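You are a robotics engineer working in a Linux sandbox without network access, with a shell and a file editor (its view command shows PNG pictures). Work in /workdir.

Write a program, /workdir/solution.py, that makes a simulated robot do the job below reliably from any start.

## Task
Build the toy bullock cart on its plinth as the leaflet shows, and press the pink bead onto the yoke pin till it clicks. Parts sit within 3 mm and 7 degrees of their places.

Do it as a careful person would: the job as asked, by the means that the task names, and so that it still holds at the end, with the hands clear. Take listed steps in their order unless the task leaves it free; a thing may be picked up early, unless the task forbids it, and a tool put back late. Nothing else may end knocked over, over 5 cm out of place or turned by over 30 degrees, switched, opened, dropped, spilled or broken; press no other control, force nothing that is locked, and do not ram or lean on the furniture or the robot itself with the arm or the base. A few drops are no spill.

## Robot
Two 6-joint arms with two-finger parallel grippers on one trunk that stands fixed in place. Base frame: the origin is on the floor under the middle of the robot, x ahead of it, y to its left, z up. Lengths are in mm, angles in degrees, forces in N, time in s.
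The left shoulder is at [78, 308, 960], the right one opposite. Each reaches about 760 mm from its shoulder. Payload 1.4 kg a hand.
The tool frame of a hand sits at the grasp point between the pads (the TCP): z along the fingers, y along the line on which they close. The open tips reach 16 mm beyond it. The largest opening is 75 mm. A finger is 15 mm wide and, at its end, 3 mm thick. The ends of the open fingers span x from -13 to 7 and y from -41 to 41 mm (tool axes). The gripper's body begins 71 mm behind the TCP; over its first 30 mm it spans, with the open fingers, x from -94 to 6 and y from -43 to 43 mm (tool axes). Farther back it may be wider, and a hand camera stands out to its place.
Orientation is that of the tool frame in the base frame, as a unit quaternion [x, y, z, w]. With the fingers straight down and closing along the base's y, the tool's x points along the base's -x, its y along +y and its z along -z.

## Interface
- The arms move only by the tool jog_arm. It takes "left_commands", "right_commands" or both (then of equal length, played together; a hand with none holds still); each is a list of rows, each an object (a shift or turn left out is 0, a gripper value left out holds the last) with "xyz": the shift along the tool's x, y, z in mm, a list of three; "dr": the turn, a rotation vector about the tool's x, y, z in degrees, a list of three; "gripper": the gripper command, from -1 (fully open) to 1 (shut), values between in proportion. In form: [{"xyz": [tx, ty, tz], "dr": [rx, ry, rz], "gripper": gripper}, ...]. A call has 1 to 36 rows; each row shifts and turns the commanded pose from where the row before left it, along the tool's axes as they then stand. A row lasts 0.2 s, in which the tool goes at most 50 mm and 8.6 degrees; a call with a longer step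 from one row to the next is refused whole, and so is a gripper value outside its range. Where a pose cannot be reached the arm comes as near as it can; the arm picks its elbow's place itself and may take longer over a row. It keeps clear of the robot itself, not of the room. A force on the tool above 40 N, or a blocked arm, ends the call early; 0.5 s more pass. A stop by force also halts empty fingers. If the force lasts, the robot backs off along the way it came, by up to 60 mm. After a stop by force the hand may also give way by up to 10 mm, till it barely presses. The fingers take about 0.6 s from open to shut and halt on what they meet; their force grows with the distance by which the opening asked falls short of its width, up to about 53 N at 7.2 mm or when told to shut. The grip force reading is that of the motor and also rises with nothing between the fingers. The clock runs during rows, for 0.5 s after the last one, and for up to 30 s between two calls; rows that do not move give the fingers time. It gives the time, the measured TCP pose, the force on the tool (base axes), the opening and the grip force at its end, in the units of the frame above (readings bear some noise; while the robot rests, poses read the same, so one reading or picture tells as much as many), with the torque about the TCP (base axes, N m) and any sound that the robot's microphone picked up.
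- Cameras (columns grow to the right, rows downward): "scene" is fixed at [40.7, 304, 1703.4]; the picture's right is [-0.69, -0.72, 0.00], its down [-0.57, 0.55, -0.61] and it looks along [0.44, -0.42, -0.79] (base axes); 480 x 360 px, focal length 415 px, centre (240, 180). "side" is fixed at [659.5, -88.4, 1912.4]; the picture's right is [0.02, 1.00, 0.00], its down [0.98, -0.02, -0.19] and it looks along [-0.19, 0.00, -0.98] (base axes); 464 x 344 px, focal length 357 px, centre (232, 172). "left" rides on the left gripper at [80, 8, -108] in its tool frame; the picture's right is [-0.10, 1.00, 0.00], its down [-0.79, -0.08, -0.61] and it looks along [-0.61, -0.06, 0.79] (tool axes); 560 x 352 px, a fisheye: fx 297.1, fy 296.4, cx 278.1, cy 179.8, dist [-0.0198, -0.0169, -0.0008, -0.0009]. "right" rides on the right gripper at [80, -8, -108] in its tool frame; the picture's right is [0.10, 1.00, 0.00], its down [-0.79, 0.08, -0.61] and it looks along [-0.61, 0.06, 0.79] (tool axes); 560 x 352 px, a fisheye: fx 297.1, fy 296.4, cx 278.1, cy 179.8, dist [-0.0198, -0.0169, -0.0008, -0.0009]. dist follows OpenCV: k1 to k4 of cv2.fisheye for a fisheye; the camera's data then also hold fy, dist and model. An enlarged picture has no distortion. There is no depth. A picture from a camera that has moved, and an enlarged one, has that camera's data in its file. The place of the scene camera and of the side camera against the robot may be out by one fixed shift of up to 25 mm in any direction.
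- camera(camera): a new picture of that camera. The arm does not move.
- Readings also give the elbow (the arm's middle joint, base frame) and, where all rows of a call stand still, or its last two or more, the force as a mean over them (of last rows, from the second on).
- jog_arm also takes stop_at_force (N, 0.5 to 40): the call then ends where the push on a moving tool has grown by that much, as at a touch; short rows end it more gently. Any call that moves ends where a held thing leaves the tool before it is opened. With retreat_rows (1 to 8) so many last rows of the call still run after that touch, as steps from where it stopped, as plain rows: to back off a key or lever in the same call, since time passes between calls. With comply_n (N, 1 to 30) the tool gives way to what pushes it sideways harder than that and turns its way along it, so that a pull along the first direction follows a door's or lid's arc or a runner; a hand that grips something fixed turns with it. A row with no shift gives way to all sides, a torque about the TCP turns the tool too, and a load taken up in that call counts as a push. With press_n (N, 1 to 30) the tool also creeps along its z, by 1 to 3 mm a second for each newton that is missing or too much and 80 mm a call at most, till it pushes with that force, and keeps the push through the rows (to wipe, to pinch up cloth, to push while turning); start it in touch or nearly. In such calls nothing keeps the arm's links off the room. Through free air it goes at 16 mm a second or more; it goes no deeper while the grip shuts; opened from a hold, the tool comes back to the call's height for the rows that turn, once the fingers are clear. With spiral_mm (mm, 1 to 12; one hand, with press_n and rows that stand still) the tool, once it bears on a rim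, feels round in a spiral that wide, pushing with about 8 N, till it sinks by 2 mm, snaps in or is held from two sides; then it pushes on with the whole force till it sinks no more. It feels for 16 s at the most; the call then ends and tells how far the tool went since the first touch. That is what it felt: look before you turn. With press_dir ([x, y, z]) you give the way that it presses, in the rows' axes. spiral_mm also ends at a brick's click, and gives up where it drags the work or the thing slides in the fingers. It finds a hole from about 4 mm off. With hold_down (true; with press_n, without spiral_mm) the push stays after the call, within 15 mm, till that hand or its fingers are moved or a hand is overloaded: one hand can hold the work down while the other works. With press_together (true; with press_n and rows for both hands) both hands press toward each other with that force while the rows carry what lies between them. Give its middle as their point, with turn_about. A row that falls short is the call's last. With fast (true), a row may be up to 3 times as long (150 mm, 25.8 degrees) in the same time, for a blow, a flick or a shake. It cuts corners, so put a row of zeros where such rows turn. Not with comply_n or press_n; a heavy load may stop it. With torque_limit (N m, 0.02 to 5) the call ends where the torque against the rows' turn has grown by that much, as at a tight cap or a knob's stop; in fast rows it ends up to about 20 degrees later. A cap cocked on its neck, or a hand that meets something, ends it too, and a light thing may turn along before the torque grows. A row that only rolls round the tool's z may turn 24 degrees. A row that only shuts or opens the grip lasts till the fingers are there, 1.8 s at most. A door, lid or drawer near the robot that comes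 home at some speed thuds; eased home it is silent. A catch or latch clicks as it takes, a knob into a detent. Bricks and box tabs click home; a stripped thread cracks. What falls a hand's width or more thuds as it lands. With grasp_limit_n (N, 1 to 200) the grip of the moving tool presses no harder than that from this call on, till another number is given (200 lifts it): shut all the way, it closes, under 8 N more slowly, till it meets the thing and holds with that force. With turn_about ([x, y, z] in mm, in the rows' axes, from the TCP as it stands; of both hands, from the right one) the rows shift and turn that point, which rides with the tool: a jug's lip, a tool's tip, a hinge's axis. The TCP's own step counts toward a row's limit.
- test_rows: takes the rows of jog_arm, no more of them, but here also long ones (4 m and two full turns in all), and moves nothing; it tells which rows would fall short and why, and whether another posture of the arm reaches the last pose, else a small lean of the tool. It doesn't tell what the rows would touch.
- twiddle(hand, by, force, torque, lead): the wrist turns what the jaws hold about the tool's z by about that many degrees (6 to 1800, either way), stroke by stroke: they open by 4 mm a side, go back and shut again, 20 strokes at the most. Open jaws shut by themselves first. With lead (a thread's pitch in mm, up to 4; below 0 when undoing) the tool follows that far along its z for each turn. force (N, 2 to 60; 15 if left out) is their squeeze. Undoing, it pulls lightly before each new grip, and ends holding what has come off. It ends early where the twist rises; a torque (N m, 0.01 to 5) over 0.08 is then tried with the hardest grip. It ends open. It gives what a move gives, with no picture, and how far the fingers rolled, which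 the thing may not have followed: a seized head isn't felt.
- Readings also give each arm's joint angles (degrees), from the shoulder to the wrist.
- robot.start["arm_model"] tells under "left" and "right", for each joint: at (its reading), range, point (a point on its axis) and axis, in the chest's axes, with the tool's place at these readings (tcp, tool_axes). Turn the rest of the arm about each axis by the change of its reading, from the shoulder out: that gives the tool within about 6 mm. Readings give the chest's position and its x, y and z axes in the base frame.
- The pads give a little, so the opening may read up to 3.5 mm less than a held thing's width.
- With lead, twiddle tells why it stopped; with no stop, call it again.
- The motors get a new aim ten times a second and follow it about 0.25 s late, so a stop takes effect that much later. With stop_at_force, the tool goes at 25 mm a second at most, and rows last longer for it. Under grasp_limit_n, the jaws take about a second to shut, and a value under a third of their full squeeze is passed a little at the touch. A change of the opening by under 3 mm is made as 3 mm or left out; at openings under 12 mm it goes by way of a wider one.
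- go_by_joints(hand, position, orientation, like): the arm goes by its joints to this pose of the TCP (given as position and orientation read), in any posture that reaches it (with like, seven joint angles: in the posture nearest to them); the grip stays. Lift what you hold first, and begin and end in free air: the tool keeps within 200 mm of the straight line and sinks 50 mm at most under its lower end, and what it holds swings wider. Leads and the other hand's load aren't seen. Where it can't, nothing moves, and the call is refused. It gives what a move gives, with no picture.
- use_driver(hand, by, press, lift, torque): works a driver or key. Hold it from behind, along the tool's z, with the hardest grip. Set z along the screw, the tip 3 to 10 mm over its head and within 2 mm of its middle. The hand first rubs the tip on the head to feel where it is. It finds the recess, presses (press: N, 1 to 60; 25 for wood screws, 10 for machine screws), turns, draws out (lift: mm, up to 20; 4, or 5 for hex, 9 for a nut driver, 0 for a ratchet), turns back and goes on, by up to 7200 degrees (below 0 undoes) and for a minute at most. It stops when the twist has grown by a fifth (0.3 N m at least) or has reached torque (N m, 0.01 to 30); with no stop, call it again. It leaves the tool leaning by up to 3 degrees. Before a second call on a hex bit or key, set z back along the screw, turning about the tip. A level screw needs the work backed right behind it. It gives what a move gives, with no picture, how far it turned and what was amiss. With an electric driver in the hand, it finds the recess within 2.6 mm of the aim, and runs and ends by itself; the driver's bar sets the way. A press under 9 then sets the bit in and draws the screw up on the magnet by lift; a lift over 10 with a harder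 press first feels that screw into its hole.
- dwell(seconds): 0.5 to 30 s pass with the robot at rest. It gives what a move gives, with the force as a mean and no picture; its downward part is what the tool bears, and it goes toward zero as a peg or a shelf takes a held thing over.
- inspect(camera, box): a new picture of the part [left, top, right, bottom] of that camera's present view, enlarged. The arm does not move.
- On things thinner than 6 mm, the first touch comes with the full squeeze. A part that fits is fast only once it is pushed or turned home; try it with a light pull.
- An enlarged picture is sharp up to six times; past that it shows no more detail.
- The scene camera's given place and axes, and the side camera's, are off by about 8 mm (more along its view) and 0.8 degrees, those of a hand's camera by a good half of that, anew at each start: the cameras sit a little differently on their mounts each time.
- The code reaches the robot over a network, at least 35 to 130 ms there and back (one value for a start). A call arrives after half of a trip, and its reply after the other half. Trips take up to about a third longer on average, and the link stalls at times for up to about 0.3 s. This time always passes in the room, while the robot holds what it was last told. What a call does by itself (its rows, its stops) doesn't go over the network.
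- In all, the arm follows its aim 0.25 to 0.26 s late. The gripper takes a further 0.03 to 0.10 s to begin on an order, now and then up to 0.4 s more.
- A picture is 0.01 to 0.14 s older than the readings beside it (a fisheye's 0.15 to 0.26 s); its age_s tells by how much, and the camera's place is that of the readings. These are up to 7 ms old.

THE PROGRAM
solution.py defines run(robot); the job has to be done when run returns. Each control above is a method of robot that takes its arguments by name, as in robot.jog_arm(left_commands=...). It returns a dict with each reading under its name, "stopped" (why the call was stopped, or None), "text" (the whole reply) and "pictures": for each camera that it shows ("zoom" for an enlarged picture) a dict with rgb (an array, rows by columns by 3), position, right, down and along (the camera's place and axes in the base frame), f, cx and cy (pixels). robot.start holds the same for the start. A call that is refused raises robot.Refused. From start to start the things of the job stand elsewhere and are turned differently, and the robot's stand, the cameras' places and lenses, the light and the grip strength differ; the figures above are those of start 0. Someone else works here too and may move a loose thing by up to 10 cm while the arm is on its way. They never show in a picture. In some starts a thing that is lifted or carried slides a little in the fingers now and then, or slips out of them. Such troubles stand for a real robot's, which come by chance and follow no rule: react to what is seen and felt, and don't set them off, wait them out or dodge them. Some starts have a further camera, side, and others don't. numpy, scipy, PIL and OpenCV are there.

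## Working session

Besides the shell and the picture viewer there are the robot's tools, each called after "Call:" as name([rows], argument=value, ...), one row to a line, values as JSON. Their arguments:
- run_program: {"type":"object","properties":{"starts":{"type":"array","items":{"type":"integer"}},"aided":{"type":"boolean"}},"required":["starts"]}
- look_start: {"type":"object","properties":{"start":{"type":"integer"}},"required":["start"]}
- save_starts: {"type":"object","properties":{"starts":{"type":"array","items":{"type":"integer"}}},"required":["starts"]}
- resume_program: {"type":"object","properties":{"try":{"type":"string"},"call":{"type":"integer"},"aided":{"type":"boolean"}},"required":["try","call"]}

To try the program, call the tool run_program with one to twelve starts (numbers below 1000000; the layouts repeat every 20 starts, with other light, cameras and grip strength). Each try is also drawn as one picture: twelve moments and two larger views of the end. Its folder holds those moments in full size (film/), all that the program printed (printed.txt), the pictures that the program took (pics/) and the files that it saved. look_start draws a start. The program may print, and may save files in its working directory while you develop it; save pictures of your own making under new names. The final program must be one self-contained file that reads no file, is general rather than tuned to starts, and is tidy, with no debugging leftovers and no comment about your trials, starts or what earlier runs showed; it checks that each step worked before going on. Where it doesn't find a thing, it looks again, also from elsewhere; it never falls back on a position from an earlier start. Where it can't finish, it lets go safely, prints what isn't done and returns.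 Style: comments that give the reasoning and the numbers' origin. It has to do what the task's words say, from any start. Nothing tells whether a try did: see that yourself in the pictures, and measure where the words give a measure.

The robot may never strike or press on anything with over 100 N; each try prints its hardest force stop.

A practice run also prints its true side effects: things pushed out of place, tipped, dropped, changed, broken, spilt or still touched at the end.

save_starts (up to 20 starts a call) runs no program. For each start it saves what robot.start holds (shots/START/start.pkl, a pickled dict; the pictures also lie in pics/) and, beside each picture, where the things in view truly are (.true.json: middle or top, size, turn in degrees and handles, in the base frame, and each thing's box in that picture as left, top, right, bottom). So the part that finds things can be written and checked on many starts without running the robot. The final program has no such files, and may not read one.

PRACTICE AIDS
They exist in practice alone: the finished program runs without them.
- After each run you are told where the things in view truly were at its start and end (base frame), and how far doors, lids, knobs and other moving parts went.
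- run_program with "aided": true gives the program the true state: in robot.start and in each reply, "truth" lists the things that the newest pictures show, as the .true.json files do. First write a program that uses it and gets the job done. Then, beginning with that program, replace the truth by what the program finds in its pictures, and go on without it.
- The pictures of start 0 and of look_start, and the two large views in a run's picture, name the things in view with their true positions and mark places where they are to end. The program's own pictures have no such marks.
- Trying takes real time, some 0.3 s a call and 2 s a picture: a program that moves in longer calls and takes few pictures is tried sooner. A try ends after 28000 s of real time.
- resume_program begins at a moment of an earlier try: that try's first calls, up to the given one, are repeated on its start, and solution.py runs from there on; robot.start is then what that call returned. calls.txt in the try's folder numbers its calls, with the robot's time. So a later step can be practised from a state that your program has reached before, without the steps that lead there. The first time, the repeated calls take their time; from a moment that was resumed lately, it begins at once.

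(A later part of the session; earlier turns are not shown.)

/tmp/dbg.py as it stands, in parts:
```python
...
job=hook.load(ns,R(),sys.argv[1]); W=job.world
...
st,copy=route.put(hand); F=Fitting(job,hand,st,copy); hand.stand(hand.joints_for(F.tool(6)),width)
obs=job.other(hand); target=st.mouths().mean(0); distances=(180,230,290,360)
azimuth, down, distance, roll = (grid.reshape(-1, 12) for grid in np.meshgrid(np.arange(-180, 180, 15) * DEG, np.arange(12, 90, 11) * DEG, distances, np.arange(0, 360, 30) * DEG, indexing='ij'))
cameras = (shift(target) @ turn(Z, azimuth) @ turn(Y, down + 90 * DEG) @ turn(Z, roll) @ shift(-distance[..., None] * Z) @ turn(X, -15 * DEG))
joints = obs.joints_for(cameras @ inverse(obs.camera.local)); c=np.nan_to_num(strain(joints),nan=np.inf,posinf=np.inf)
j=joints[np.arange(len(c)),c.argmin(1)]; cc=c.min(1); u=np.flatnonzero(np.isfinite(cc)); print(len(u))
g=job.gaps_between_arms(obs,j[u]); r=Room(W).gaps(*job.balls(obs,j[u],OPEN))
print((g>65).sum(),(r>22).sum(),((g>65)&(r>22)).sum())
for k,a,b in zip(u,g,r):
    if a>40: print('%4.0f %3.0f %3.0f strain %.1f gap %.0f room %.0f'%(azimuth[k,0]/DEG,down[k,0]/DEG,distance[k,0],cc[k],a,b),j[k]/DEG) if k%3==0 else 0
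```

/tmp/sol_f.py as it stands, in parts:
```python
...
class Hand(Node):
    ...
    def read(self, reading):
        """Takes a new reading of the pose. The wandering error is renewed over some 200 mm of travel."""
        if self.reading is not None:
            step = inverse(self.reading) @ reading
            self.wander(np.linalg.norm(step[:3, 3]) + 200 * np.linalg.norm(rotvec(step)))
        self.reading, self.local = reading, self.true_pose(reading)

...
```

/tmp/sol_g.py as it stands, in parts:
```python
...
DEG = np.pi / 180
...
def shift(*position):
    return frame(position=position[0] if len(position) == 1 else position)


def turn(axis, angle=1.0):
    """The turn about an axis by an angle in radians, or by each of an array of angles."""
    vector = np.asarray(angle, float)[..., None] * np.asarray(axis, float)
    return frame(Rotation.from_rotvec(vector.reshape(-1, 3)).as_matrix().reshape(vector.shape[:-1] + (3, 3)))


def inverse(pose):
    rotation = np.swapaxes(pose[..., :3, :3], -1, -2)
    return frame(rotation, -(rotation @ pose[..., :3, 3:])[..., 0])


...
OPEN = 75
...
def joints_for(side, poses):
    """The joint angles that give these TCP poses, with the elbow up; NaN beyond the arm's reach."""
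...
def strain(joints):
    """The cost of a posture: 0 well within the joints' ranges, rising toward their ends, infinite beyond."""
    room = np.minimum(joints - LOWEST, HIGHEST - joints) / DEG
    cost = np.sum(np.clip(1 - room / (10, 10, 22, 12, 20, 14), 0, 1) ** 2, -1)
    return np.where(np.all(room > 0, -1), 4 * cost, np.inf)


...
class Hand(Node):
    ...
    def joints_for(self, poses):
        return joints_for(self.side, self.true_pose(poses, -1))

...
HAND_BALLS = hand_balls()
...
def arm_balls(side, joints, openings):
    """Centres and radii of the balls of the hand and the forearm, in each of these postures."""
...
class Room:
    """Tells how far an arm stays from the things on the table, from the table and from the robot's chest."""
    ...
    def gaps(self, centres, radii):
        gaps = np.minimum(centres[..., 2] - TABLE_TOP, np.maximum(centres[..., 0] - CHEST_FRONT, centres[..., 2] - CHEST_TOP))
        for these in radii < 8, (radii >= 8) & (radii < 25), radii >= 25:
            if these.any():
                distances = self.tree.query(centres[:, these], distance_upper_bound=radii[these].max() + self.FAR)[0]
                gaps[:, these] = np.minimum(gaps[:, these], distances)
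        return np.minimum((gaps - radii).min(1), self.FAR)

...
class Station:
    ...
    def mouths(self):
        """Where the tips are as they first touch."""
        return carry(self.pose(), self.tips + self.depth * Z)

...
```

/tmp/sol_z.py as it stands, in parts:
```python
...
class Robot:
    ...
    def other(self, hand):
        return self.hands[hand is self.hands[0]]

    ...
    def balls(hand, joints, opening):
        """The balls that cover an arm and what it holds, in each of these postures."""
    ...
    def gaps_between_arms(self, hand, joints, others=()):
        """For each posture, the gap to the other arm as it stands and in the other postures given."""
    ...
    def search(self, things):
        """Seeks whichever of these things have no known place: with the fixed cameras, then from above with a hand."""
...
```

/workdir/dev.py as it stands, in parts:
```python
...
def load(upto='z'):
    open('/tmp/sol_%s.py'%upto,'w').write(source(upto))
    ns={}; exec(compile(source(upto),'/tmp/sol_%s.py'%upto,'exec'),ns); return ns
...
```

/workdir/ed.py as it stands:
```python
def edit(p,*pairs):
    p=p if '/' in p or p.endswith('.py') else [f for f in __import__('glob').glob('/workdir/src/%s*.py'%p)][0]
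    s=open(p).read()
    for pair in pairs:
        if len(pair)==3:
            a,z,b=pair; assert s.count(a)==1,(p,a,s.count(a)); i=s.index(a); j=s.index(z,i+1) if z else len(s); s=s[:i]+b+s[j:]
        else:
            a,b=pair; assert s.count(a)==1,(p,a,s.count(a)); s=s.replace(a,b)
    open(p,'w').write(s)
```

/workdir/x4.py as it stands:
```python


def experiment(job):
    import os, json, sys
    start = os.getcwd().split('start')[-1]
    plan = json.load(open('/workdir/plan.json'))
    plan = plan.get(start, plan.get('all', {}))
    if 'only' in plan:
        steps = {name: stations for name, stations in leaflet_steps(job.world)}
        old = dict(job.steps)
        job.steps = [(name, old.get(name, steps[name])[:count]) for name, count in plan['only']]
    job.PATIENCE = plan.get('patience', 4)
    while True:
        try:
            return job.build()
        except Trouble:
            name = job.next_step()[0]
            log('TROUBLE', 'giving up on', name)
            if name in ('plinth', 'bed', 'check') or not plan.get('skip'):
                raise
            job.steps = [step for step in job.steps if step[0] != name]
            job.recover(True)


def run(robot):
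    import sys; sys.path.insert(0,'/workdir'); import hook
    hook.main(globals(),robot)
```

```bash
cd /workdir; cat > /tmp/sc4.py <<'E'
import sys,pickle,re,numpy as np
sys.path.insert(0,'/workdir')
import dev
globals().update(dev.load('g'))
np.set_printoptions(suppress=True,linewidth=220,precision=1,legacy='1.25')
cls=np.r_[np.where(HAND_BALLS[:,4]!=0,0,np.where(HAND_BALLS[:,2]==-83,1,np.where(HAND_BALLS[:,0]==-44,2,3))),np.full(6,4)]; N=['fing','palm','motor','cam','fore']
import collections; S=collections.defaultdict(list); free=collections.defaultdict(list)
for qs,R,text in pickle.load(open('runs/024_start0/out.pkl','rb')):
    m=re.search(r'\(row (\d+): the arm would meet the other arm; short by ([\d.]+)',text)
    if not m and 'every row' not in text: continue
    (A,ra),(B,rb)=arm_balls(1,qs,np.full(len(qs),75)),arm_balls(-1,R[None],[75])
    if m:
        k=int(m[1])-1; D=cdist(A[k],B[0])-ra[:,None]-rb; i,j=np.unravel_index(D.argmin(),D.shape)
        S[tuple(sorted((N[cls[i]],N[cls[j]])))].append(round(D.min()+float(m[2])))
    else:
        D=np.array([cdist(a,B[0])-ra[:,None]-rb for a in A]).min(0); i,j=np.unravel_index(D.argmin(),D.shape); free[tuple(sorted((N[cls[i]],N[cls[j]])))].append(round(D.min()))
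for k in S: print(k,sorted(S[k]))
print('free')
for k in free: print(k,sorted(free[k]))
E
python /tmp/sc4.py
```

```text
('fing', 'motor') [-15, 0, 7, 8, 8, 8, 15, 16, 26, 31, 36, 45, 46, 47, 53]
('fore', 'palm') [-9, 0, 0, 2, 4, 7, 8, 8, 20]
('motor', 'palm') [-19, -18, -12, -12, -7, -4, -4, -4, -3, 6, 7, 7, 14, 19, 21, 28, 54]
('fing', 'palm') [-18, -11, -10, -8, -2, -1, -1, 3, 4, 9, 11, 13, 13, 16, 16, 17, 18, 33, 34, 37]
('cam', 'motor') [-35, -25, -23, -10, -5, 2, 3, 4]
('fing', 'fing') [-21, -14, -6, 6, 16]
('cam', 'palm') [-11, -6, 0, 21, 28]
('palm', 'palm') [-23, 15, 35]
('cam', 'fing') [-14, -10, 0]
('fing', 'fore') [8, 25, 45]
('cam', 'fore') [15, 39]
('cam', 'cam') [-16, -16]
free
('fing', 'motor') [-16, -8, -4, -1, 1, 5, 9, 17]
('fing', 'fing') [-23, -21, -20, -19, -18, -15, -11, -11, -11, -11, -6, -5, 3, 4, 6, 11, 11, 20, 29]
('fing', 'palm') [-28, -25, -17, -15, -13, -13, -13, -10, -10, -9, -9, -3, 7, 8, 18]
('cam', 'fore') [-24, -9, -6, -5]
('cam', 'motor') [-15]
('cam', 'cam') [-21, -12, -5, 5]
('fing', 'fore') [6, 6, 7]
('cam', 'palm') [-5, 1]
('palm', 'palm') [-26, 9]
```

```bash
cd /workdir; python - <<'E'
s=open('/tmp/dbg.py').read()
s=s[:s.index("obs=job.other")]+'''
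obs=job.other(hand); target=st.mouths().mean(0)
for distances,offs in (((180,230,290,360),[(15,0)]),((250,320,400,480),[(15,0)]),((250,320,400,480),[(24,0)]),((220,290,360,440),[(18,30),(18,-30)]),((220,290,360,440),[(18,40),(18,-40)])):
  dirs=set(); dirs2=set()
  for ox,oy in offs:
    azimuth, down, distance, roll = (grid.ravel() for grid in np.meshgrid(np.arange(-180, 180, 15) * DEG, np.arange(12, 90, 11) * DEG, distances, np.arange(0, 360, 30) * DEG, indexing='ij'))
    cameras = (shift(target) @ turn(Z, azimuth) @ turn(Y, down + 90 * DEG) @ turn(Z, roll) @ shift(-distance[..., None] * Z) @ turn(X, -ox * DEG)@ turn(Y, oy * DEG))
    j = obs.joints_for(cameras @ inverse(obs.camera.local)); cc=np.nan_to_num(strain(j),nan=np.inf,posinf=np.inf); u=np.flatnonzero(cc<2); t=time.time()
    g=job.gaps_between_arms(obs,j[u]); u=u[g>35]; g=g[g>35]; r=Room(W).gaps(*job.balls(obs,j[u],OPEN))
    dirs|={(round(azimuth[k]/DEG),round(down[k]/DEG)) for k in u[(r>22)&(g>65)]}; dirs2|={(round(azimuth[k]/DEG),round(down[k]/DEG)) for k in u[r>22]}
  print(distances,offs,len(dirs),len(dirs2),'%.1f s'%(time.time()-t),sorted(dirs))
'''
open('/tmp/dbg.py','w').write(s)
E
python /tmp/dbg.py runs/fake_start1/ck/0153.pkl | cut -c1-700
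```

```text
(180, 230, 290, 360) [(15, 0)] 10 23 0.2 s [(-105, 23), (-90, 12), (-90, 23), (-75, 12), (-75, 23), (-75, 34), (-60, 12), (-60, 23), (-60, 34), (-15, 45)]
(250, 320, 400, 480) [(15, 0)] 25 33 0.2 s [(-120, 45), (-105, 23), (-105, 34), (-105, 45), (-90, 12), (-90, 23), (-90, 34), (-90, 45), (-90, 56), (-75, 12), (-75, 23), (-75, 34), (-75, 45), (-75, 56), (-60, 12), (-60, 23), (-60, 34), (-60, 45), (-60, 56), (-45, 34), (-45, 45), (-45, 56), (-30, 45), (-30, 56), (-15, 45)]
(250, 320, 400, 480) [(24, 0)] 29 35 0.2 s [(-120, 56), (-105, 23), (-105, 34), (-105, 45), (-105, 56), (-90, 12), (-90, 23), (-90, 34), (-90, 45), (-90, 56), (-75, 12), (-75, 23), (-75, 34), (-75, 45), (-75, 56), (-75, 67), (-60, 12), (-60, 23), (-60, 34), (-60, 45), (-60, 56), (-45, 34), (-45, 45), (-45, 56), (-30, 45), (-30, 56), (-15, 45), (-15, 56), (0, 56)]
(220, 290, 360, 440) [(18, 30), (18, -30)] 32 37 0.2 s [(-120, 12), (-120, 23), (-120, 34), (-120, 45), (-120, 56), (-105, 23), (-105, 34), (-105, 45), (-105, 56), (-90, 12), (-90, 23), (-90, 34), (-90, 45), (-90, 56), (-75, 12), (-75, 23), (-75, 34), (-75, 45), (-75, 56), (-75, 67), (-60, 12), (-60, 23), (-60, 34), (-60, 45), (-60, 56), (-45, 34), (-45, 45), (-45, 56), (-30, 45), (-30, 56), (-30, 67), (-15, 45)]
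(220, 290, 360, 440) [(18, 40), (18, -40)] 29 36 0.2 s [(-135, 23), (-120, 12), (-120, 23), (-120, 34), (-120, 45), (-105, 23), (-105, 34), (-105, 45), (-105, 56), (-90, 12), (-90, 23), (-90, 34), (-90, 45), (-90, 56), (-75, 12), (-75, 23), (-75, 34), (-75, 45), (-75, 56), (-60, 23), (-60, 34), (-60, 45), (-60, 56), (-45, 34), (-45, 45), (-45, 56), (-30, 45), (-30, 56), (-15, 45)]
```

```bash
cd /workdir; python - <<'E'
from ed import edit
edit('h',
("        azimuth, down, distance, roll = (grid.reshape(-1, 12)","        if len(usable) and self.other(hand).held",
'''        azimuth, down, distance, roll = (grid.ravel() for grid in np.meshgrid(
            np.arange(-180, 180, 15) * DEG, np.arange(12, 90, 11) * DEG, distances, np.arange(0, 360, 30) * DEG, indexing='ij'))
        # The fingers fill one half of the picture, so the target goes into the other half.
        cameras = (shift(target) @ turn(Z, azimuth) @ turn(Y, down + 90 * DEG) @ turn(Z, roll)
                   @ shift(-distance[:, None] * Z) @ turn(X, -(10 + distance / 40) * DEG))
        joints = hand.joints_for(cameras @ inverse(hand.camera.local))
        costs = np.nan_to_num(strain(joints) + ((down / DEG - steep) / 25) ** 2 + (distance - distances[0]) / 150
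                              + 0.6 * np.linalg.norm(joints - hand.joints, axis=-1), nan=np.inf, posinf=np.inf)
        by_roll = costs.reshape(-1, 12)
        usable = np.flatnonzero(by_roll < np.sort(by_roll)[:, 3:4])
'''),
("best = {k // len(distances): k for","best = {(azimuth[k], down[k]): k for"))
edit('i',("(180, 230, 290, 360), 32,","(240, 310, 390, 480), 32,"))
E
(timeout 570 python fake.py x4.py 1 > /tmp/f1.txt 2>&1 &) ; timeout 570 python fake.py x4.py 3 > /tmp/f3.txt 2>&1; cat /tmp/f1.txt /tmp/f3.txt; grep -v "trim\|  look\|  miss\|  find\|width\|grasp err" runs/fake_start1/log.txt | cut -c1-200 | tail -70
```

```text
95 the bullock does not sit right
137 the bullock does not sit right
205 the bed does not sit right
236 the bed does not sit right
236 giving up on bed
FAILED Trouble(Trouble('the bed does not sit right')) fitted 2 calls 236 t 309
[0 0/0] CHECKPOINT 0 0
[22 32/29] plinth to [410. -50. 740.] [  0.   0. -90.] cost 4.101938875737204 
[22 32/30] pick plinth right cost 0.7 direct w 15.8 at [558. -48. 804.] z [ 0.37  0.33 -0.87] grasp [-19.   1.  64.] q [ 25.  56.  66.  27.   8. -14.]
[29 43/32] put plinth at [410. -50. 740.] up [0. 0. 1.] z [-0.26  0.44 -0.86]
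[35 52/34] CHECKPOINT 35 0
[35 52/35] pick bullock right cost 0.2 direct w 28.2 at [ 537. -459.  807.] z [ 0.21 -0.16 -0.97] grasp [-12.   1.  50.] q [-22.  48.  79.  38.  -2.  85.]
[41 65/37] fit bullock at [ 373. -113.  750.] z [-0.26  0.1  -0.96] q [ 31.  44.  84.  59.  13. -58.]
[44 78/41]    views 28 [(24.0, [0.25, -0.94, -0.21]), (24.5, [0.28, -0.48, -0.83]), (24.6, [0.21, -0.8, -0.56])] took [ 0.25 -0.94 -0.21]
[54 86/47]    stabbed [[-0.42, 0.47, -3.55], [-0.42, 0.58, -3.6]] lag [-0.   1.  -0.8 -0.8 -0.  -0. ]
[60 90/52] TROUBLE the bullock does not sit right
[60 90/52] CHECKPOINT 60 0
[63 99/55] CHECKPOINT 63 1
[63 99/57] pick bullock right cost 8.8 via w 28.2 at [ 678. -389.  805.] z [ 0.64 -0.27 -0.72] grasp [-5. -1. 50.] q [ -8.  61.  64.  11. -10.  34.]
[71 114/58] put bullock at [568. -92. 740.] up [0. 0. 1.] z [ 0.51 -0.5  -0.7 ]
[77 123/61] pick bullock right cost 0.2 direct w 28.2 at [561. -82. 790.] z [ 0.17  0.22 -0.96] grasp [-12.  -1.  50.] q [ 26.  57.  67.  40.   7. -93.]
[85 138/63] fit bullock at [ 451. -114.  749.] z [ 0.26  0.1  -0.96] q [ 33.  36. 100.  25.  -3. -58.]
[88 145/65]    views 27 [(23.9, [0.25, -0.94, -0.21]), (24.1, [-0.21, -0.8, -0.56]), (24.2, [-0.0, -0.92, -0.39])] took [ 0.25 -0.94 -0.21]
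[98 153/71]    stabbed [[-1.32, 1.94, -1.17], [-1.32, 1.82, -1.17]] lag [-0.   1.2 -0.7 -0.6  0.  -0. ]
[104 157/76] CHECKPOINT 104 2
[104 157/77] pick bed left cost 6.7 direct w 9.7 at [544. 348. 779.] z [ 0.5   0.04 -0.87] grasp [ -0. -52.   2.] q [ 6. 44. 96.  8. -2.  1.]
[112 169/81] fit bed at [414.  20. 805.] z [ 0.49 -0.01 -0.87] q [-47.  29. 110.  17.  21. -42.]
[116 184/84]    views 32 [(7.4, [0.0, 0.92, -0.39]), (7.5, [-0.24, 0.89, -0.39]), (7.5, [0.0, 0.83, -0.56])] took [ 0.    0.92 -0.39]
[125 190/90]    stabbed [[-1.41, -1.13, -5.71], [-1.4, -1.14, -4.2]] lag [-0.   1.   0.6 -0.9  0.  -0. ]
[131 195/97]    views 33 [(9.8, [-0.21, 0.8, -0.56]), (10.0, [-0.0, 0.71, -0.71]), (10.0, [-0.0, 0.92, -0.39])] took [-0.21  0.8  -0.56]
[137 201/100]    stabbed [[-1.19, -1.06, -5.97], [-1.17, -1.22, -3.88]] lag [ 0.   1.   0.5 -0.7 -0.   0. ]
[150 210/111]    stabbed [[-1.34, -0.79, -5.23], [-1.32, -0.76, -3.17]] lag [ 0.   0.9  0.8 -0.7 -0.   0. ]
[156 216/117]    views 33 [(11.2, [0.46, 0.8, -0.39]), (11.3, [0.49, 0.85, -0.21]), (11.8, [0.41, 0.72, -0.56])] took [ 0.46  0.8  -0.39]
[163 223/122]    stabbed [[-0.14, -1.79, -5.12], [-0.13, -1.79, -3.3]] lag [ 0.   1.2  0.4 -0.6 -0.   0. ]
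[176 232/135]    stabbed [[-1.5, -1.38, -4.13], [-1.49, -1.5, -2.29]] lag [-0.   1.2  0.6 -0.8  0.  -0. ]
[182 236/140] TROUBLE the bed does not sit right
[182 236/141] CHECKPOINT 182 2
[184 238/146] pick bed left cost 0.0 direct w 60.0 at [411.  43. 813.] z [-0.02 -0.09 -1.  ] grasp [-20.   0.   7.] q [-39.  47.  76.  52.  -4.  52.]
[191 250/149] fit bed at [414.  21. 805.] z [-0.01 -0.11 -0.99] q [-38.  47.  76.  52.  -5.  52.]
[194 252/152]    views 36 [(18.3, [0.46, 0.8, -0.39]), (20.5, [0.35, 0.61, -0.71]), (20.6, [0.15, 0.54, -0.83])] took [ 0.46  0.8  -0.39]
[204 260/158]    stabbed [[0.91, 1.26, -1.21], [0.92, 1.0, -0.63]] lag [ 0.   1.3  0.8 -0.6 -0.   0. ]
[210 264/164] CHECKPOINT 210 3
[210 264/169] pick wheel left cost 0.4 direct w 7.9 at [478. 350. 830.] z [ 0.03  0.09 -1.  ] grasp [-45.  -1.  -0.] q [ 11.  38.  88.  49.   4. -82.]
[217 277/171] fit wheel at [374.  20. 797.] z [-0.02 -0.11 -0.99] q [-48.  36.  89.  50.  -4.  43.]
```

```bash
cd /workdir && ls && wc -l src/* && cat x4.py && cat plan.json && ps aux | grep -c fake
```

```text
__pycache__
an1.py
an2.py
an3.py
build.py
cal.pkl
dev.py
ed.py
fake.py
fit.py
hook.py
kin0.py
layouts.pkl
pics
plan.json
rect.py
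retrack.py
rp.py
runs
sess.py
shots
solution.py
src
src_023
start0
t_plan.py
t_survey.py
tile.py
v
x1.py
x2.py
x3.py
x4.py
x5.py
   303 src/a_geometry.py
   202 src/b_parts.py
   350 src/c_sight.py
   108 src/d_search.py
   216 src/e_world.py
   361 src/f_arm.py
   284 src/g_plan.py
   271 src/h_move.py
   516 src/i_job.py
  2611 total


def experiment(job):
    import os, json, sys
    start = os.getcwd().split('start')[-1]
    plan = json.load(open('/workdir/plan.json'))
    plan = plan.get(start, plan.get('all', {}))
    if 'only' in plan:
        steps = {name: stations for name, stations in leaflet_steps(job.world)}
        old = dict(job.steps)
        job.steps = [(name, old.get(name, steps[name])[:count]) for name, count in plan['only']]
    job.PATIENCE = plan.get('patience', 4)
    while True:
        try:
            return job.build()
        except Trouble:
            name = job.next_step()[0]
            log('TROUBLE', 'giving up on', name)
            if name in ('plinth', 'bed', 'check') or not plan.get('skip'):
                raise
            job.steps = [step for step in job.steps if step[0] != name]
            job.recover(True)


def run(robot):
    import sys; sys.path.insert(0,'/workdir'); import hook
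    hook.main(globals(),robot)
{"limit":9000,"all":{"patience":2,"skip":1}}
3
```

```bash
cd /workdir && cat src/i_job.py
```

```text
# ---------------------------------------------------------------- picking and fitting

def near_fingers(hand, part):
    """Points that a picture of the part at the fingertips has to hold."""
    points, tips = carry(part.pose(), part.shape.extremes), carry(hand.pose(), 10 * Z)
    return np.vstack([points[np.linalg.norm(points - tips, axis=1) < 110], around(tips, 45)])


class Fitting:
    """One go at fitting a held part, while the camera of its hand and that of the other hand watch from two sides."""

    def __init__(self, fitter, hand, station, copy):
        self.fitter, self.hand, self.station, self.copy = fitter, hand, station, copy
        self.part, self.watcher, self.sights = hand.held, None, []

    def tool(self, gap):
        """The tool's pose with the part's tips that far before the mouths."""
        station = self.station
        return shift((station.depth + gap) * station.way_out()) @ station.pose() @ self.copy @ inverse(self.part.local)

    def tips(self):
        return carry(self.part.local @ inverse(self.copy), self.station.tips)

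    def height(self):
        return self.station.miss(self.part)[:, 2].max()

    def gap(self):
        return self.station.miss(self.part)[:, 2].min() - self.station.depth

    def doubt(self):
        """The covariance of the tips against their base, along the station's axes."""
        axes = self.station.pose()[:3, :3]
        return np.mean([axes.T @ self.part.doubt(self.station.base, mouth) @ axes for mouth in self.station.mouths()], 0)

    def doubt_across(self):
        return np.sqrt(np.linalg.eigvalsh(self.doubt()[:2, :2])[-1])

    def scene(self):
        """What the pictures have to hold: the part, and enough of the base to tell where the mouths are."""
        middle, base = self.station.mouths().mean(0), self.station.base
        points = carry(base.pose(), base.shape.points[::5])
        return np.vstack([points[np.linalg.norm(points - middle, axis=1) < 100], around(middle, 45), near_fingers(self.hand, self.part)])

    def watch(self, *cameras):
        """Looks through these cameras, or through both."""
        seen, base = {}, self.station.base
        for camera in cameras or [self.hand.camera] + [self.watcher] * (self.watcher is not None):
            before = self.station.miss(self.part)  # DEV
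            for thing, support in self.fitter.look(camera, self.scene(), self.part, base).support.items():
                seen[thing] = max(support, seen.get(thing, 0))
            log('   miss', self.station.miss(self.part).round(2).tolist(), 'was', before.round(1).tolist(), (rotvec(self.station.misfit(self.part)) / DEG).round(1), 'sd', np.sqrt(np.diag(self.doubt())).round(2))
        for thing in base, self.part:
            if not cameras and seen.get(thing, 1) < World.FAIR - 0.05:
                thing.checked = thing is self.hand.held
                raise Trouble(f'the {thing.name} is not where it should be')

    def post_watcher(self):
        """Brings the other camera to where it will tell most about the tips, once they are just before the mouths."""
        fitter, world, hand, station = self.fitter, self.fitter.world, self.hand, self.station
        things, real, home = [self.part, station.base, *hand.fingers], world.remember(), self.tool(-station.depth)

        def judge(camera):
            world.foresee(camera.preview(points), things)
            return 14 * self.doubt_across() + 4 * np.sqrt(self.doubt()[2, 2])

        postures = [joints for joints in hand.joints_for(np.array([self.tool(6), home, home @ shift(-BACK_OFF * Z)]))
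                    if np.all(np.isfinite(joints))] + [hand.joints]
        hand.stand(postures[0], hand.width)
        hand.wander(10)
        points = self.scene()
        world.foresee(hand.camera.preview(points), things)
        ranked = fitter.rank_views([fitter.other(hand)], station.mouths().mean(0) + 5 * station.way_out(), (240, 310, 390, 480), 32,
                                   judge, self.sights, postures)
        world.restore(real)
        camera = fitter.take_view(ranked, self.sights)
        log('   views', len(ranked), [(round(r[0], 1), r[3].round(2).tolist()) for r in ranked[:3]], 'took', camera and self.sights[-1].round(2))
        if camera is not None:
            self.watcher = camera
            self.watch(camera)

    def approach(self):
        self.fitter.travel(self.hand, self.hand.joints_for(self.tool(25)))
        self.part.loosen(1, 0.3)
        self.watch(self.hand.camera)
        self.post_watcher()

    def line_up(self, aside):
        """Brings the tips before the mouths, till a look finds no more than a small correction to be made."""
        hand, station = self.hand, self.station
        for count in range(7):
            if self.gap() > 17 or station.tilt(self.part) > (2.2 + 0.7 * count) * DEG:
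                hand.slide(self.tool(13), pace=0.3)     # with all joints at work it may stray by 4 mm
                hand.trim(self.tips(), station.mouths() + aside, 1.5, station.way_out(), 7)
            else:
                moved = hand.trim(self.tips(), station.mouths() + aside, 0.6, station.way_out(), 5)
                if moved < 2.5:
                    return
                if moved == np.inf:
                    self.back_out()
            self.watch()
            if self.doubt_across() > 0.65 and len(self.sights) < 2:
                self.post_watcher()
        raise Trouble(f'the {self.part.name} can not be lined up')

    def back_out(self):
        hand, way, gap = self.hand, self.station.way_out(), self.gap()
        if gap < -3:
            hand.withdraw((9 - gap) * way, 0.2)
        else:       # by one joint, so that the others keep their aim
            hand.go([hand.led_on(self.tips(), way, max(7 - gap, 4))], 0.2, free=False)
        self.fitter.shaken(hand)

    def wiggle(self, force, sideways):
        """Pushes the part in lightly, with a growing push all round and a twist to and fro."""
        axes, angles = self.station.pose()[:3, :3], np.arange(18) * 60 * DEG
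        sizes = np.linspace(0.45, 1, len(angles)) * sideways
        sizes[[0, -1]] = 0
        pushes = np.c_[sizes * np.cos(angles), sizes * np.sin(angles), np.full(len(angles), -force)]
        twists = np.outer(100 * sizes * np.sin(0.75 * angles) * (not self.part.kind.round), Z)
        self.hand.bear(self.tips().mean(0), np.c_[pushes @ axes.T, twists @ axes.T])
        log('   wiggled', self.station.miss(self.part).round(2).tolist())

    def enter(self):
        """Gets the tips into the mouths. After two misses the pictures are taken to be a little off, and it aims aside."""
        hand, station = self.hand, self.station
        for misses, offset in enumerate([(0, 0), (0, 0), (0, 1), (0, -1), (1, 0), (-1, 0)]):
            aside = 1.2 * station.pose()[:3, :2] @ np.linalg.eigh(self.doubt()[:2, :2])[1] @ offset
            self.line_up(aside)
            hand.stab(self.tips(), station.mouths() + aside, station.way_out(), min(station.depth + 2, 11))
            log('   stabbed', station.miss(self.part).round(2).tolist(), 'lag', ((hand.aim - hand.joints) / DEG).round(1))
            if self.part.name == 'bullock' and self.height() > 2.5:     # its flat foot can slide on the pocket's rim
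                self.wiggle(1.2, 2.6)
            self.fitter.shaken(hand, pushed=True)
            if self.gap() < -2:
                self.watch()
                if station.engages(self.part):
                    return
            self.back_out()
            self.watch()
            if misses % 2 == 0:
                self.post_watcher()
        raise Trouble(f'the {self.part.name} does not go in')

    def seat(self):
        """Takes a part that has begun to go in all the way home."""
        hand, station = self.hand, self.station
        for force in (0, 2, 3.5)[int(self.height() < 3.5):]:
            if self.height() < 1.5:
                break
            if force:       # the arm gives by about 4 mm a newton
                self.wiggle(force + min(self.height(), 8) / 4, 0.7 + force / 2)
            else:
                hand.slide(self.tool(-station.depth - 2), pace=0.15, free=False)
                log('   slid', station.miss(self.part).round(2).tolist(), 'lag', ((hand.aim - hand.joints) / DEG).round(1))
            self.fitter.shaken(hand, pushed=True)
            self.watch()
        if not station.engages(self.part) or self.height() > 4:
            raise Trouble(f'the {self.part.name} does not go home')

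    def press_home(self):
        """Presses ever harder, within the 6 to 30 N that push fits need, till there is a click."""
        hand = self.hand
        for force in (8, 13, 19, 26, 33):
            if hand.clicked:
                break
            hand.bear(self.tips()[0], [np.r_[-force * self.station.way_out(), 0, 0, 0]])
            log('   pressed', force, self.station.miss(self.part).round(2).tolist(), (rotvec(self.station.misfit(self.part)) / DEG).round(1), hand.clicked)
        hand.relax()
        self.fitter.shaken(hand)
        if not hand.clicked:
            raise Trouble(f'the {self.part.name} does not click')

    def let_go(self):
        station, part, height = self.station, self.part, max(self.height(), 0)
        self.fitter.release(self.hand, station.base)
        self.fitter.shaken(self.hand)
        station.assume(part, height / 2, 1 + height / 2)
        self.watch()
        part.checked = station.holds(part)
        if not part.checked:
            raise Trouble(f'the {part.name} does not sit right')

    def run(self):
        log('fit', self.part.name, 'at', self.station.pose()[:3, 3].round(), 'z', self.tool(0)[:3, 2].round(2), 'q', (self.hand.joints_for(self.tool(0)) / DEG).round())
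        self.hand.clicked, engaged = False, self.station.engages(self.part)
        if engaged:
            self.post_watcher()
        else:
            self.approach()
        try:
            if not engaged:
                self.enter()
            if self.part.name == 'bead':
                self.press_home()
            else:
                self.seat()
        except Trouble:
            if self.hand.held is not None:
                self.hand.withdraw(max(20 - self.gap(), 10) * self.station.way_out(), 0.2)
                self.fitter.shaken(self.hand)
            raise
        self.let_go()


class Fitter(Robot):
    """Takes parts from where they lie to where they are wanted."""

    def __init__(self, robot):
        super().__init__(robot)
        self.fitted = {}        # station: part

    def shaken(self, hand, pushed=False):
        """After a touch, the hand may have bent, the part slid in it and the plinth shifted. While it is pushed on,
        the bed rocks on its posts by up to 7 degrees."""
        hand.wander(30)
        if hand.held is not None:
            hand.held.loosen(1.5, 0.5)
        self.world.plinth.jolt(0.6)
        for station, part in self.fitted.items():
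            station.assume(part, np.clip(station.misfit(part)[2, 3], 0, 3) if part.name == 'wheel' else 0, 0.5)
        if self.world.bed in self.fitted.values():
            self.world.bed.loosen(np.array([3.5 if pushed else 1, 0, 0]), 0, about=np.zeros(3))

    def reach_for(self, part, goals):
        """Chooses a grasp that leads to one of the goals, and brings the open hand before it."""
        for _ in range(4):
            self.locate(part)
            rest = Station(None, part.pose(), 0 if part.parent is None else 12)
            for spare in (14, 8):
                route = Route(self.world, self.hands, part, goals, spare)
                choice = route.pick(rest)
                if choice:
                    break
            else:
                part.checked = False
                raise Trouble(f'there is no way to take the {part.name} to its place')
            hand, width, grasp = choice
            tool = part.pose() @ grasp
            log('pick', part.name, hand.name, 'cost %.1f' % route.cost, 'direct' if route.next in route.goals else 'via', 'w %.1f' % width, 'at', tool[:3, 3].round(), 'z', tool[:3, 2].round(2), 'grasp', grasp[:3, 3].round(), 'q', (hand.joints_for(tool) / DEG).round())
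            self.travel(hand, hand.joints_for(tool @ shift(-BACK_OFF * Z)), route.opening(width, None))
            part.jolt(0.5)
            if self.spot(hand.camera, part, np.vstack([near_fingers(hand, part), around(tool[:3, 3], 50)])):
                copies = part.kind.copies @ grasp
                changes = inverse(tool) @ part.pose() @ copies
                best = np.argmax(np.trace(changes, axis1=1, axis2=2))
                if np.linalg.norm(changes[best, :3, 3]) < 16 and np.linalg.norm(rotvec(changes[best])) < 12 * DEG:
                    return hand, route, width, copies[best]
            elif part.parent is not None:
                part.parent.checked = False
        raise Trouble(f'the {part.name} does not stay where it is seen')

    def grasp(self, part, goals):
        """Grasps a part in a way that leads to one of its goals. Returns the hand and the route."""
        hand, route, width, grasp = self.reach_for(part, goals)
        part.grips.append((hand, grasp))

        def tool(gap=0):
            return part.pose() @ grasp @ shift(-gap * Z)

        def miss():
            return (inverse(hand.pose()) @ tool())[:3, 3]

        part.checked = False
        hand.slide(*[tool(0.8 * BACK_OFF)] * int(np.linalg.norm(miss()[:2]) > 3), tool(2))
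        for _ in range(3):
            part.jolt(0.3)
            if self.look(hand.camera, near_fingers(hand, part), part).support.get(part, 0) < World.FAIR - 0.05:
                raise Trouble(f'the {part.name} is not between the fingers')
            moved = hand.trim(np.zeros((1, 3)), tool()[None, :3, 3], 1.8)
            if moved < 6 or np.linalg.norm(miss()) < 3.5 < moved == np.inf:
                break
        else:
            raise Trouble(f'the fingers do not get round the {part.name}')
        aside = miss()[1]
        log('  grasp error', miss().round(1), (rotvec(inverse(hand.pose()) @ tool()) / DEG).round(1))
        hand.grip(0)
        log('  width', hand.width)
        if not -4.5 < hand.width - width < 2.5:         # the pads give by up to 3.5 mm
            raise Trouble(f'the fingers closed to {hand.width:.0f} mm on the {part.name}, not to {width:.0f} mm')
        part.hand_over(hand)
        part.local, part.checked, hand.held = shift(-aside * Y) @ part.local, True, part
        part.loosen(3, np.array([0.8, 1, 0.8]))
        return hand, route

    def put_down(self, hand, station, copy):
        part = hand.held

        def tool(gap):
            return shift(gap * Z) @ station.pose() @ copy @ inverse(part.local)

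        log('put', part.name, 'at', station.pose()[:3, 3].round(), 'up', station.pose()[:3, 2].round(2), 'z', tool(0)[:3, 2].round(2))
        self.travel(hand, hand.joints_for(tool(25)))
        self.look(hand.camera, around(part.middle(), min(part.shape.reach + 80, 150)), part)
        hand.slide(tool(-2), pace=0.3, free=False)
        self.release(hand, None)
        part.put(None, self.world.settle(part.shape, station.pose() @ copy), 0.1, 0.1)
        part.jolt(1.5)
        self.spot(hand.camera, part, around(part.middle(), min(part.shape.reach + 40, 150)))

    def release(self, hand, base):
        """Opens the fingers as far as there is room for, and draws them back."""
        part, hand.held = hand.held, None
        part.hand_over(base)
        openings = np.clip(hand.width + np.array([20, 14, 9]), 13, OPEN)
        gaps = Room(self.world, part).arm_gaps(hand, np.tile(hand.joints, (3, 1)), openings)
        hand.grip(openings[np.argmax(np.minimum(gaps, 2.5))])
        hand.withdraw(-BACK_OFF * hand.pose()[:3, 2])

    def bring(self, part, goals):
        """Takes a part to one of the goals, if need be by way of other places, and returns that goal.
        With no goals, any place that is out of the way will do."""
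        for _ in range(5):
            if part.parent in self.hands:
                hand, route = part.parent, Route(self.world, self.hands, part, goals, 14)
            else:
                begun = [goal for goal in goals or [] if goal.depth and part in self.world.scenery and goal.engages(part)]
                hand, route = self.grasp(part, begun or goals)
                if begun and begun[0].engages(part):
                    Fitting(self, hand, begun[0], begun[0].copy_for(part)).run()
                    return begun[0]
                hand.slide(shift(35 * Z) @ hand.pose(), pace=0.3, free=False)
            station, copy = route.put(hand)
            if station.depth:
                Fitting(self, hand, station, copy).run()
            else:
                self.put_down(hand, station, copy)
            if goals is None or station in goals:
                return station
        raise Trouble(f'the {part.name} got no nearer to its place')


# ---------------------------------------------------------------- the job

def leaflet_steps(world):
    """The parts in the leaflet's order, each with its places."""
    plinth, bed, sides = world.plinth, world.bed, (1, -1)

    def pair(x):
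        return [(x, 0, 0), (-x, 0, 0)]

    def on_deck(xs, ys):
        return [Station(bed, shift(x, y, DECK), 9) for x in xs for y in ys]

    stakes = np.multiply(STAKE_Y, sides)
    return [('bullock', [Station(plinth, shift(POCKET_X, side * POCKET_Y, POCKET_FLOOR), SLAB - POCKET_FLOOR, pair(34), 0.7)
                         for side in sides]),
            ('bed', [Station(plinth, shift(BED_X, 0, POST_TOP), 8.7, pair(PEG_X))]),
            ('wheel', [Station(bed, along(side * Y, (0, side * (BOLSTER + HUB + 0.5), AXLE_Z)), 40, [-HUB * Z], 1.3) for side in sides]),
            ('linchpin', [Station(bed, shift(0, side * PIN_Y, AXLE_Z + 4.87), 11) for side in sides]),
            ('driver', on_deck([RIDER_X], [0])),
            ('churn', on_deck([-RIDER_X], [0])),
            ('yellow stake', on_deck([0], stakes)),
            ('red stake', on_deck([STAKE_X, -STAKE_X], stakes)),
            ('rail', [Station(bed, shift(0, y, DECK + STAKE_TOP), 12.2, pair(STAKE_X)) for y in stakes]),
            ('yoke', [Station(bed, shift(YOKE_X, 0, POLE_TOP) @ turn(Z, 90 * DEG), 16.6, pair(20))]),
            ('bead', [Station(bed, shift(YOKE_X, 0, 15), 10, [(0, 0, 0)])])]


class Job(Fitter):
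    PATIENCE = 7        # tries at one step
    # While the second of each pair is in its place, the first can't have left its own.
    HELD_BY = {'bed': 'wheel', 'wheel': 'linchpin', 'yellow stake': 'rail', 'red stake': 'rail', 'yoke': 'bead'}

    def __init__(self, robot):
        super().__init__(robot)
        self.steps, self.plinth_ready, self.failures = leaflet_steps(self.world), False, collections.Counter()
        for name, stations in self.steps:
            for part in self.world.named(name):
                part.seats = [(station.base, station.local) for station in stations]

    def loose_parts(self):
        return [part for part in self.world.parts if part not in self.world.racked]

    def survey(self):
        world = self.world
        self.search([world.left_tray, world.right_tray, world.plinth] + self.loose_parts())
        for thing in [world.left_tray, world.right_tray] + self.loose_parts() + [world.plinth]:
            self.locate(thing)

    def choose_plinth_place(self):
        """Where both arms reach the bed, and one the yoke, without stretching; the trays have to stay clear.
        Returns None if the plinth stands well enough as it is."""
        world = self.world
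        x, y, yaw = (grid.ravel() for grid in np.meshgrid(np.arange(340, 620, 10), np.arange(-200, 160, 10), np.arange(-180, 180, 10)))
        poses = np.vstack([world.plinth.pose()[None], shift(np.c_[x, y, np.full(len(x), TABLE_TOP)]) @ turn(Z, yaw * DEG)])
        costs = 1.5 * (np.arange(len(poses)) > 0)
        for place, side, weight in ((BED_X, 1, 2), (BED_X, -1, 2), (BED_X + YOKE_X, -1, 1), (BED_X + YOKE_X, 1, 0.3)):
            distance = np.linalg.norm((poses @ (place, 0, 0, 1))[:, :2] - (60, 300 * side), axis=1)
            costs += weight * (np.maximum(0, distance - 470) / 50) ** 2
        corners = carry(poses, [(*(PLINTH_HALF * (a, b)), 0) for a in (1, -1) for b in (1, -1)])
        costs[~world.on_table(corners, 12).all(1)] = np.inf
        fixed = np.vstack([carry(thing.pose(), thing.shape.points[::7]) for thing in (world.left_tray, world.right_tray, world.leaflet)
                           if thing in world.scenery])
        fixed = fixed[fixed[:, 2] < TABLE_TOP + 14]
        loose = [carry(part.pose(), part.shape.extremes) for part in self.loose_parts()]
        best = (np.inf, 0)
        for k in np.argsort(costs):
            if costs[k] >= best[0]:
                break
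            gap = outside_cart(carry(inverse(poses[k]), fixed)).min()
            if gap > 8:
                crowded = sum(outside_cart(carry(inverse(poses[k]), points)).min() < 14 for points in loose)
                best = min(best, (costs[k] + 5 * np.exp(-gap / 14) + 3 * crowded, k))
        log('plinth to', poses[best[1]][:3, 3].round(), (rotvec(poses[best[1]]) / DEG).round(), 'cost', best[0], 'stay' * (not best[1]))
        return poses[best[1]] if best[1] else None

    def place_plinth(self):
        world = self.world
        self.survey()
        place = self.choose_plinth_place()
        world.plinth_place = world.plinth.pose() if place is None else place
        for part in self.loose_parts():
            if outside_cart(carry(inverse(world.plinth_place) @ part.pose(), part.shape.extremes)).min() < 14:
                self.bring(part, None)
        if place is not None:
            self.bring(world.plinth, [Station(None, place)])
        self.plinth_ready = True

    def add_part(self, name, stations):
        free = [station for station in stations if station not in self.fitted]
        parts = [part for part in self.world.named(name) if part not in self.fitted.values()]
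        # What is in hand or half fitted comes first; of racked parts the nearest, which frees the way to the others.
        # After repeated failures another one has its turn.
        parts.sort(key=lambda part: (part.parent not in self.hands + [free[0].base], len(part.grips) // 3, part.middle()[0]))
        part = parts[0]
        self.locate(free[0].base)
        self.locate(part)
        there = [station for station in free if part.parent not in self.hands and station.holds(part) and name != 'bead']
        station = there[0] if there else self.bring(part, free)
        part.hand_over(station.base)
        self.fitted[station] = part

    def audit(self):
        """Looks the cart over from near by. A part that two views fail to show in its place, and none does, counts as
        loose again. Returns whether there is no such part."""
        world, unsure, misses, sights = self.world, dict(self.fitted), collections.Counter(), []
        self.locate(world.plinth)
        while unsure and len(sights) < 5:
            parts = list(unsure.values())
            points = np.vstack([around(part.middle(), min(part.shape.reach, 60) + 20) for part in parts])
            camera = self.view(parts, points, (250, 320), 42, sights)
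            if camera is None:
                break
            self.shaken(camera.hand)
            for station, part in unsure.items():
                station.assume(part, 0.5, 1.5)
            support = self.look(camera, points, world.plinth, *parts).support
            for station, part in list(unsure.items()):
                if support.get(part, 0) > part.good - 0.1 and station.holds(part):
                    del unsure[station]
                elif part in support:
                    log('   unsure', part.name, round(support[part], 2), station.miss(part).round(1).tolist(), round(station.tilt(part) / DEG))
                    misses[part] += 1
        firm = {part.name for station, part in self.fitted.items() if station not in unsure}
        amiss = {station: part for station, part in unsure.items() if misses[part] > 1 and self.HELD_BY.get(part.name) not in firm}
        for station, part in amiss.items():
            log('TROUBLE', 'audit', part.name)
            part.checked = False
            del self.fitted[station]
        return not amiss

    def free_hands(self, let_go):
        """Gets both hands into free air; a held part is put down if so wanted."""
        for hand in self.hands:
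            if hand.held is not None:
                hand.withdraw(15 * Z)
                hand.held.jolt(1)
            elif Room(self.world).arm_gaps(hand, hand.joints[None], [hand.width])[0] < 8:
                hand.grip(np.clip(hand.width + 9, 13, OPEN))
                hand.withdraw(-BACK_OFF * hand.pose()[:3, 2])
        for hand in self.hands:
            if hand.held is not None and let_go:
                self.bring(hand.held, None)

    def next_step(self):
        if not self.plinth_ready:
            return 'plinth', self.place_plinth
        for name, stations in self.steps:
            if not all(station in self.fitted for station in stations):
                return name, lambda: self.add_part(name, stations)
        return 'check', self.audit

    def build(self):
        """Does the first step that isn't done, till the finished cart has passed its check. After every second failure
        the part is taken anew, and the cart is checked."""
        failed = False
        while True:
            name, step = self.next_step()
            try:
                if failed:
                    failed, anew = False, self.failures[name] % 2 == 0
                    self.free_hands(anew)
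                    if anew and self.fitted and not self.audit():
                        continue
                checkpoint(self)
                passed = step()
                if passed:
                    return
                if name == 'check':
                    raise Trouble('not all parts are seen in their places')
                self.failures[name] = max(0, self.failures[name] - 2)
            except (Trouble, ValueError) as trouble:        # the latter from a picture with next to nothing in it
                log('TROUBLE', trouble if isinstance(trouble, Trouble) else __import__('traceback').format_exc())
                self.failures[name], failed = self.failures[name] + 1, True
                if self.failures[name] >= self.PATIENCE:
                    raise Trouble(trouble)


def log(*words):
    print(*words)


def checkpoint(job):
    pass
```

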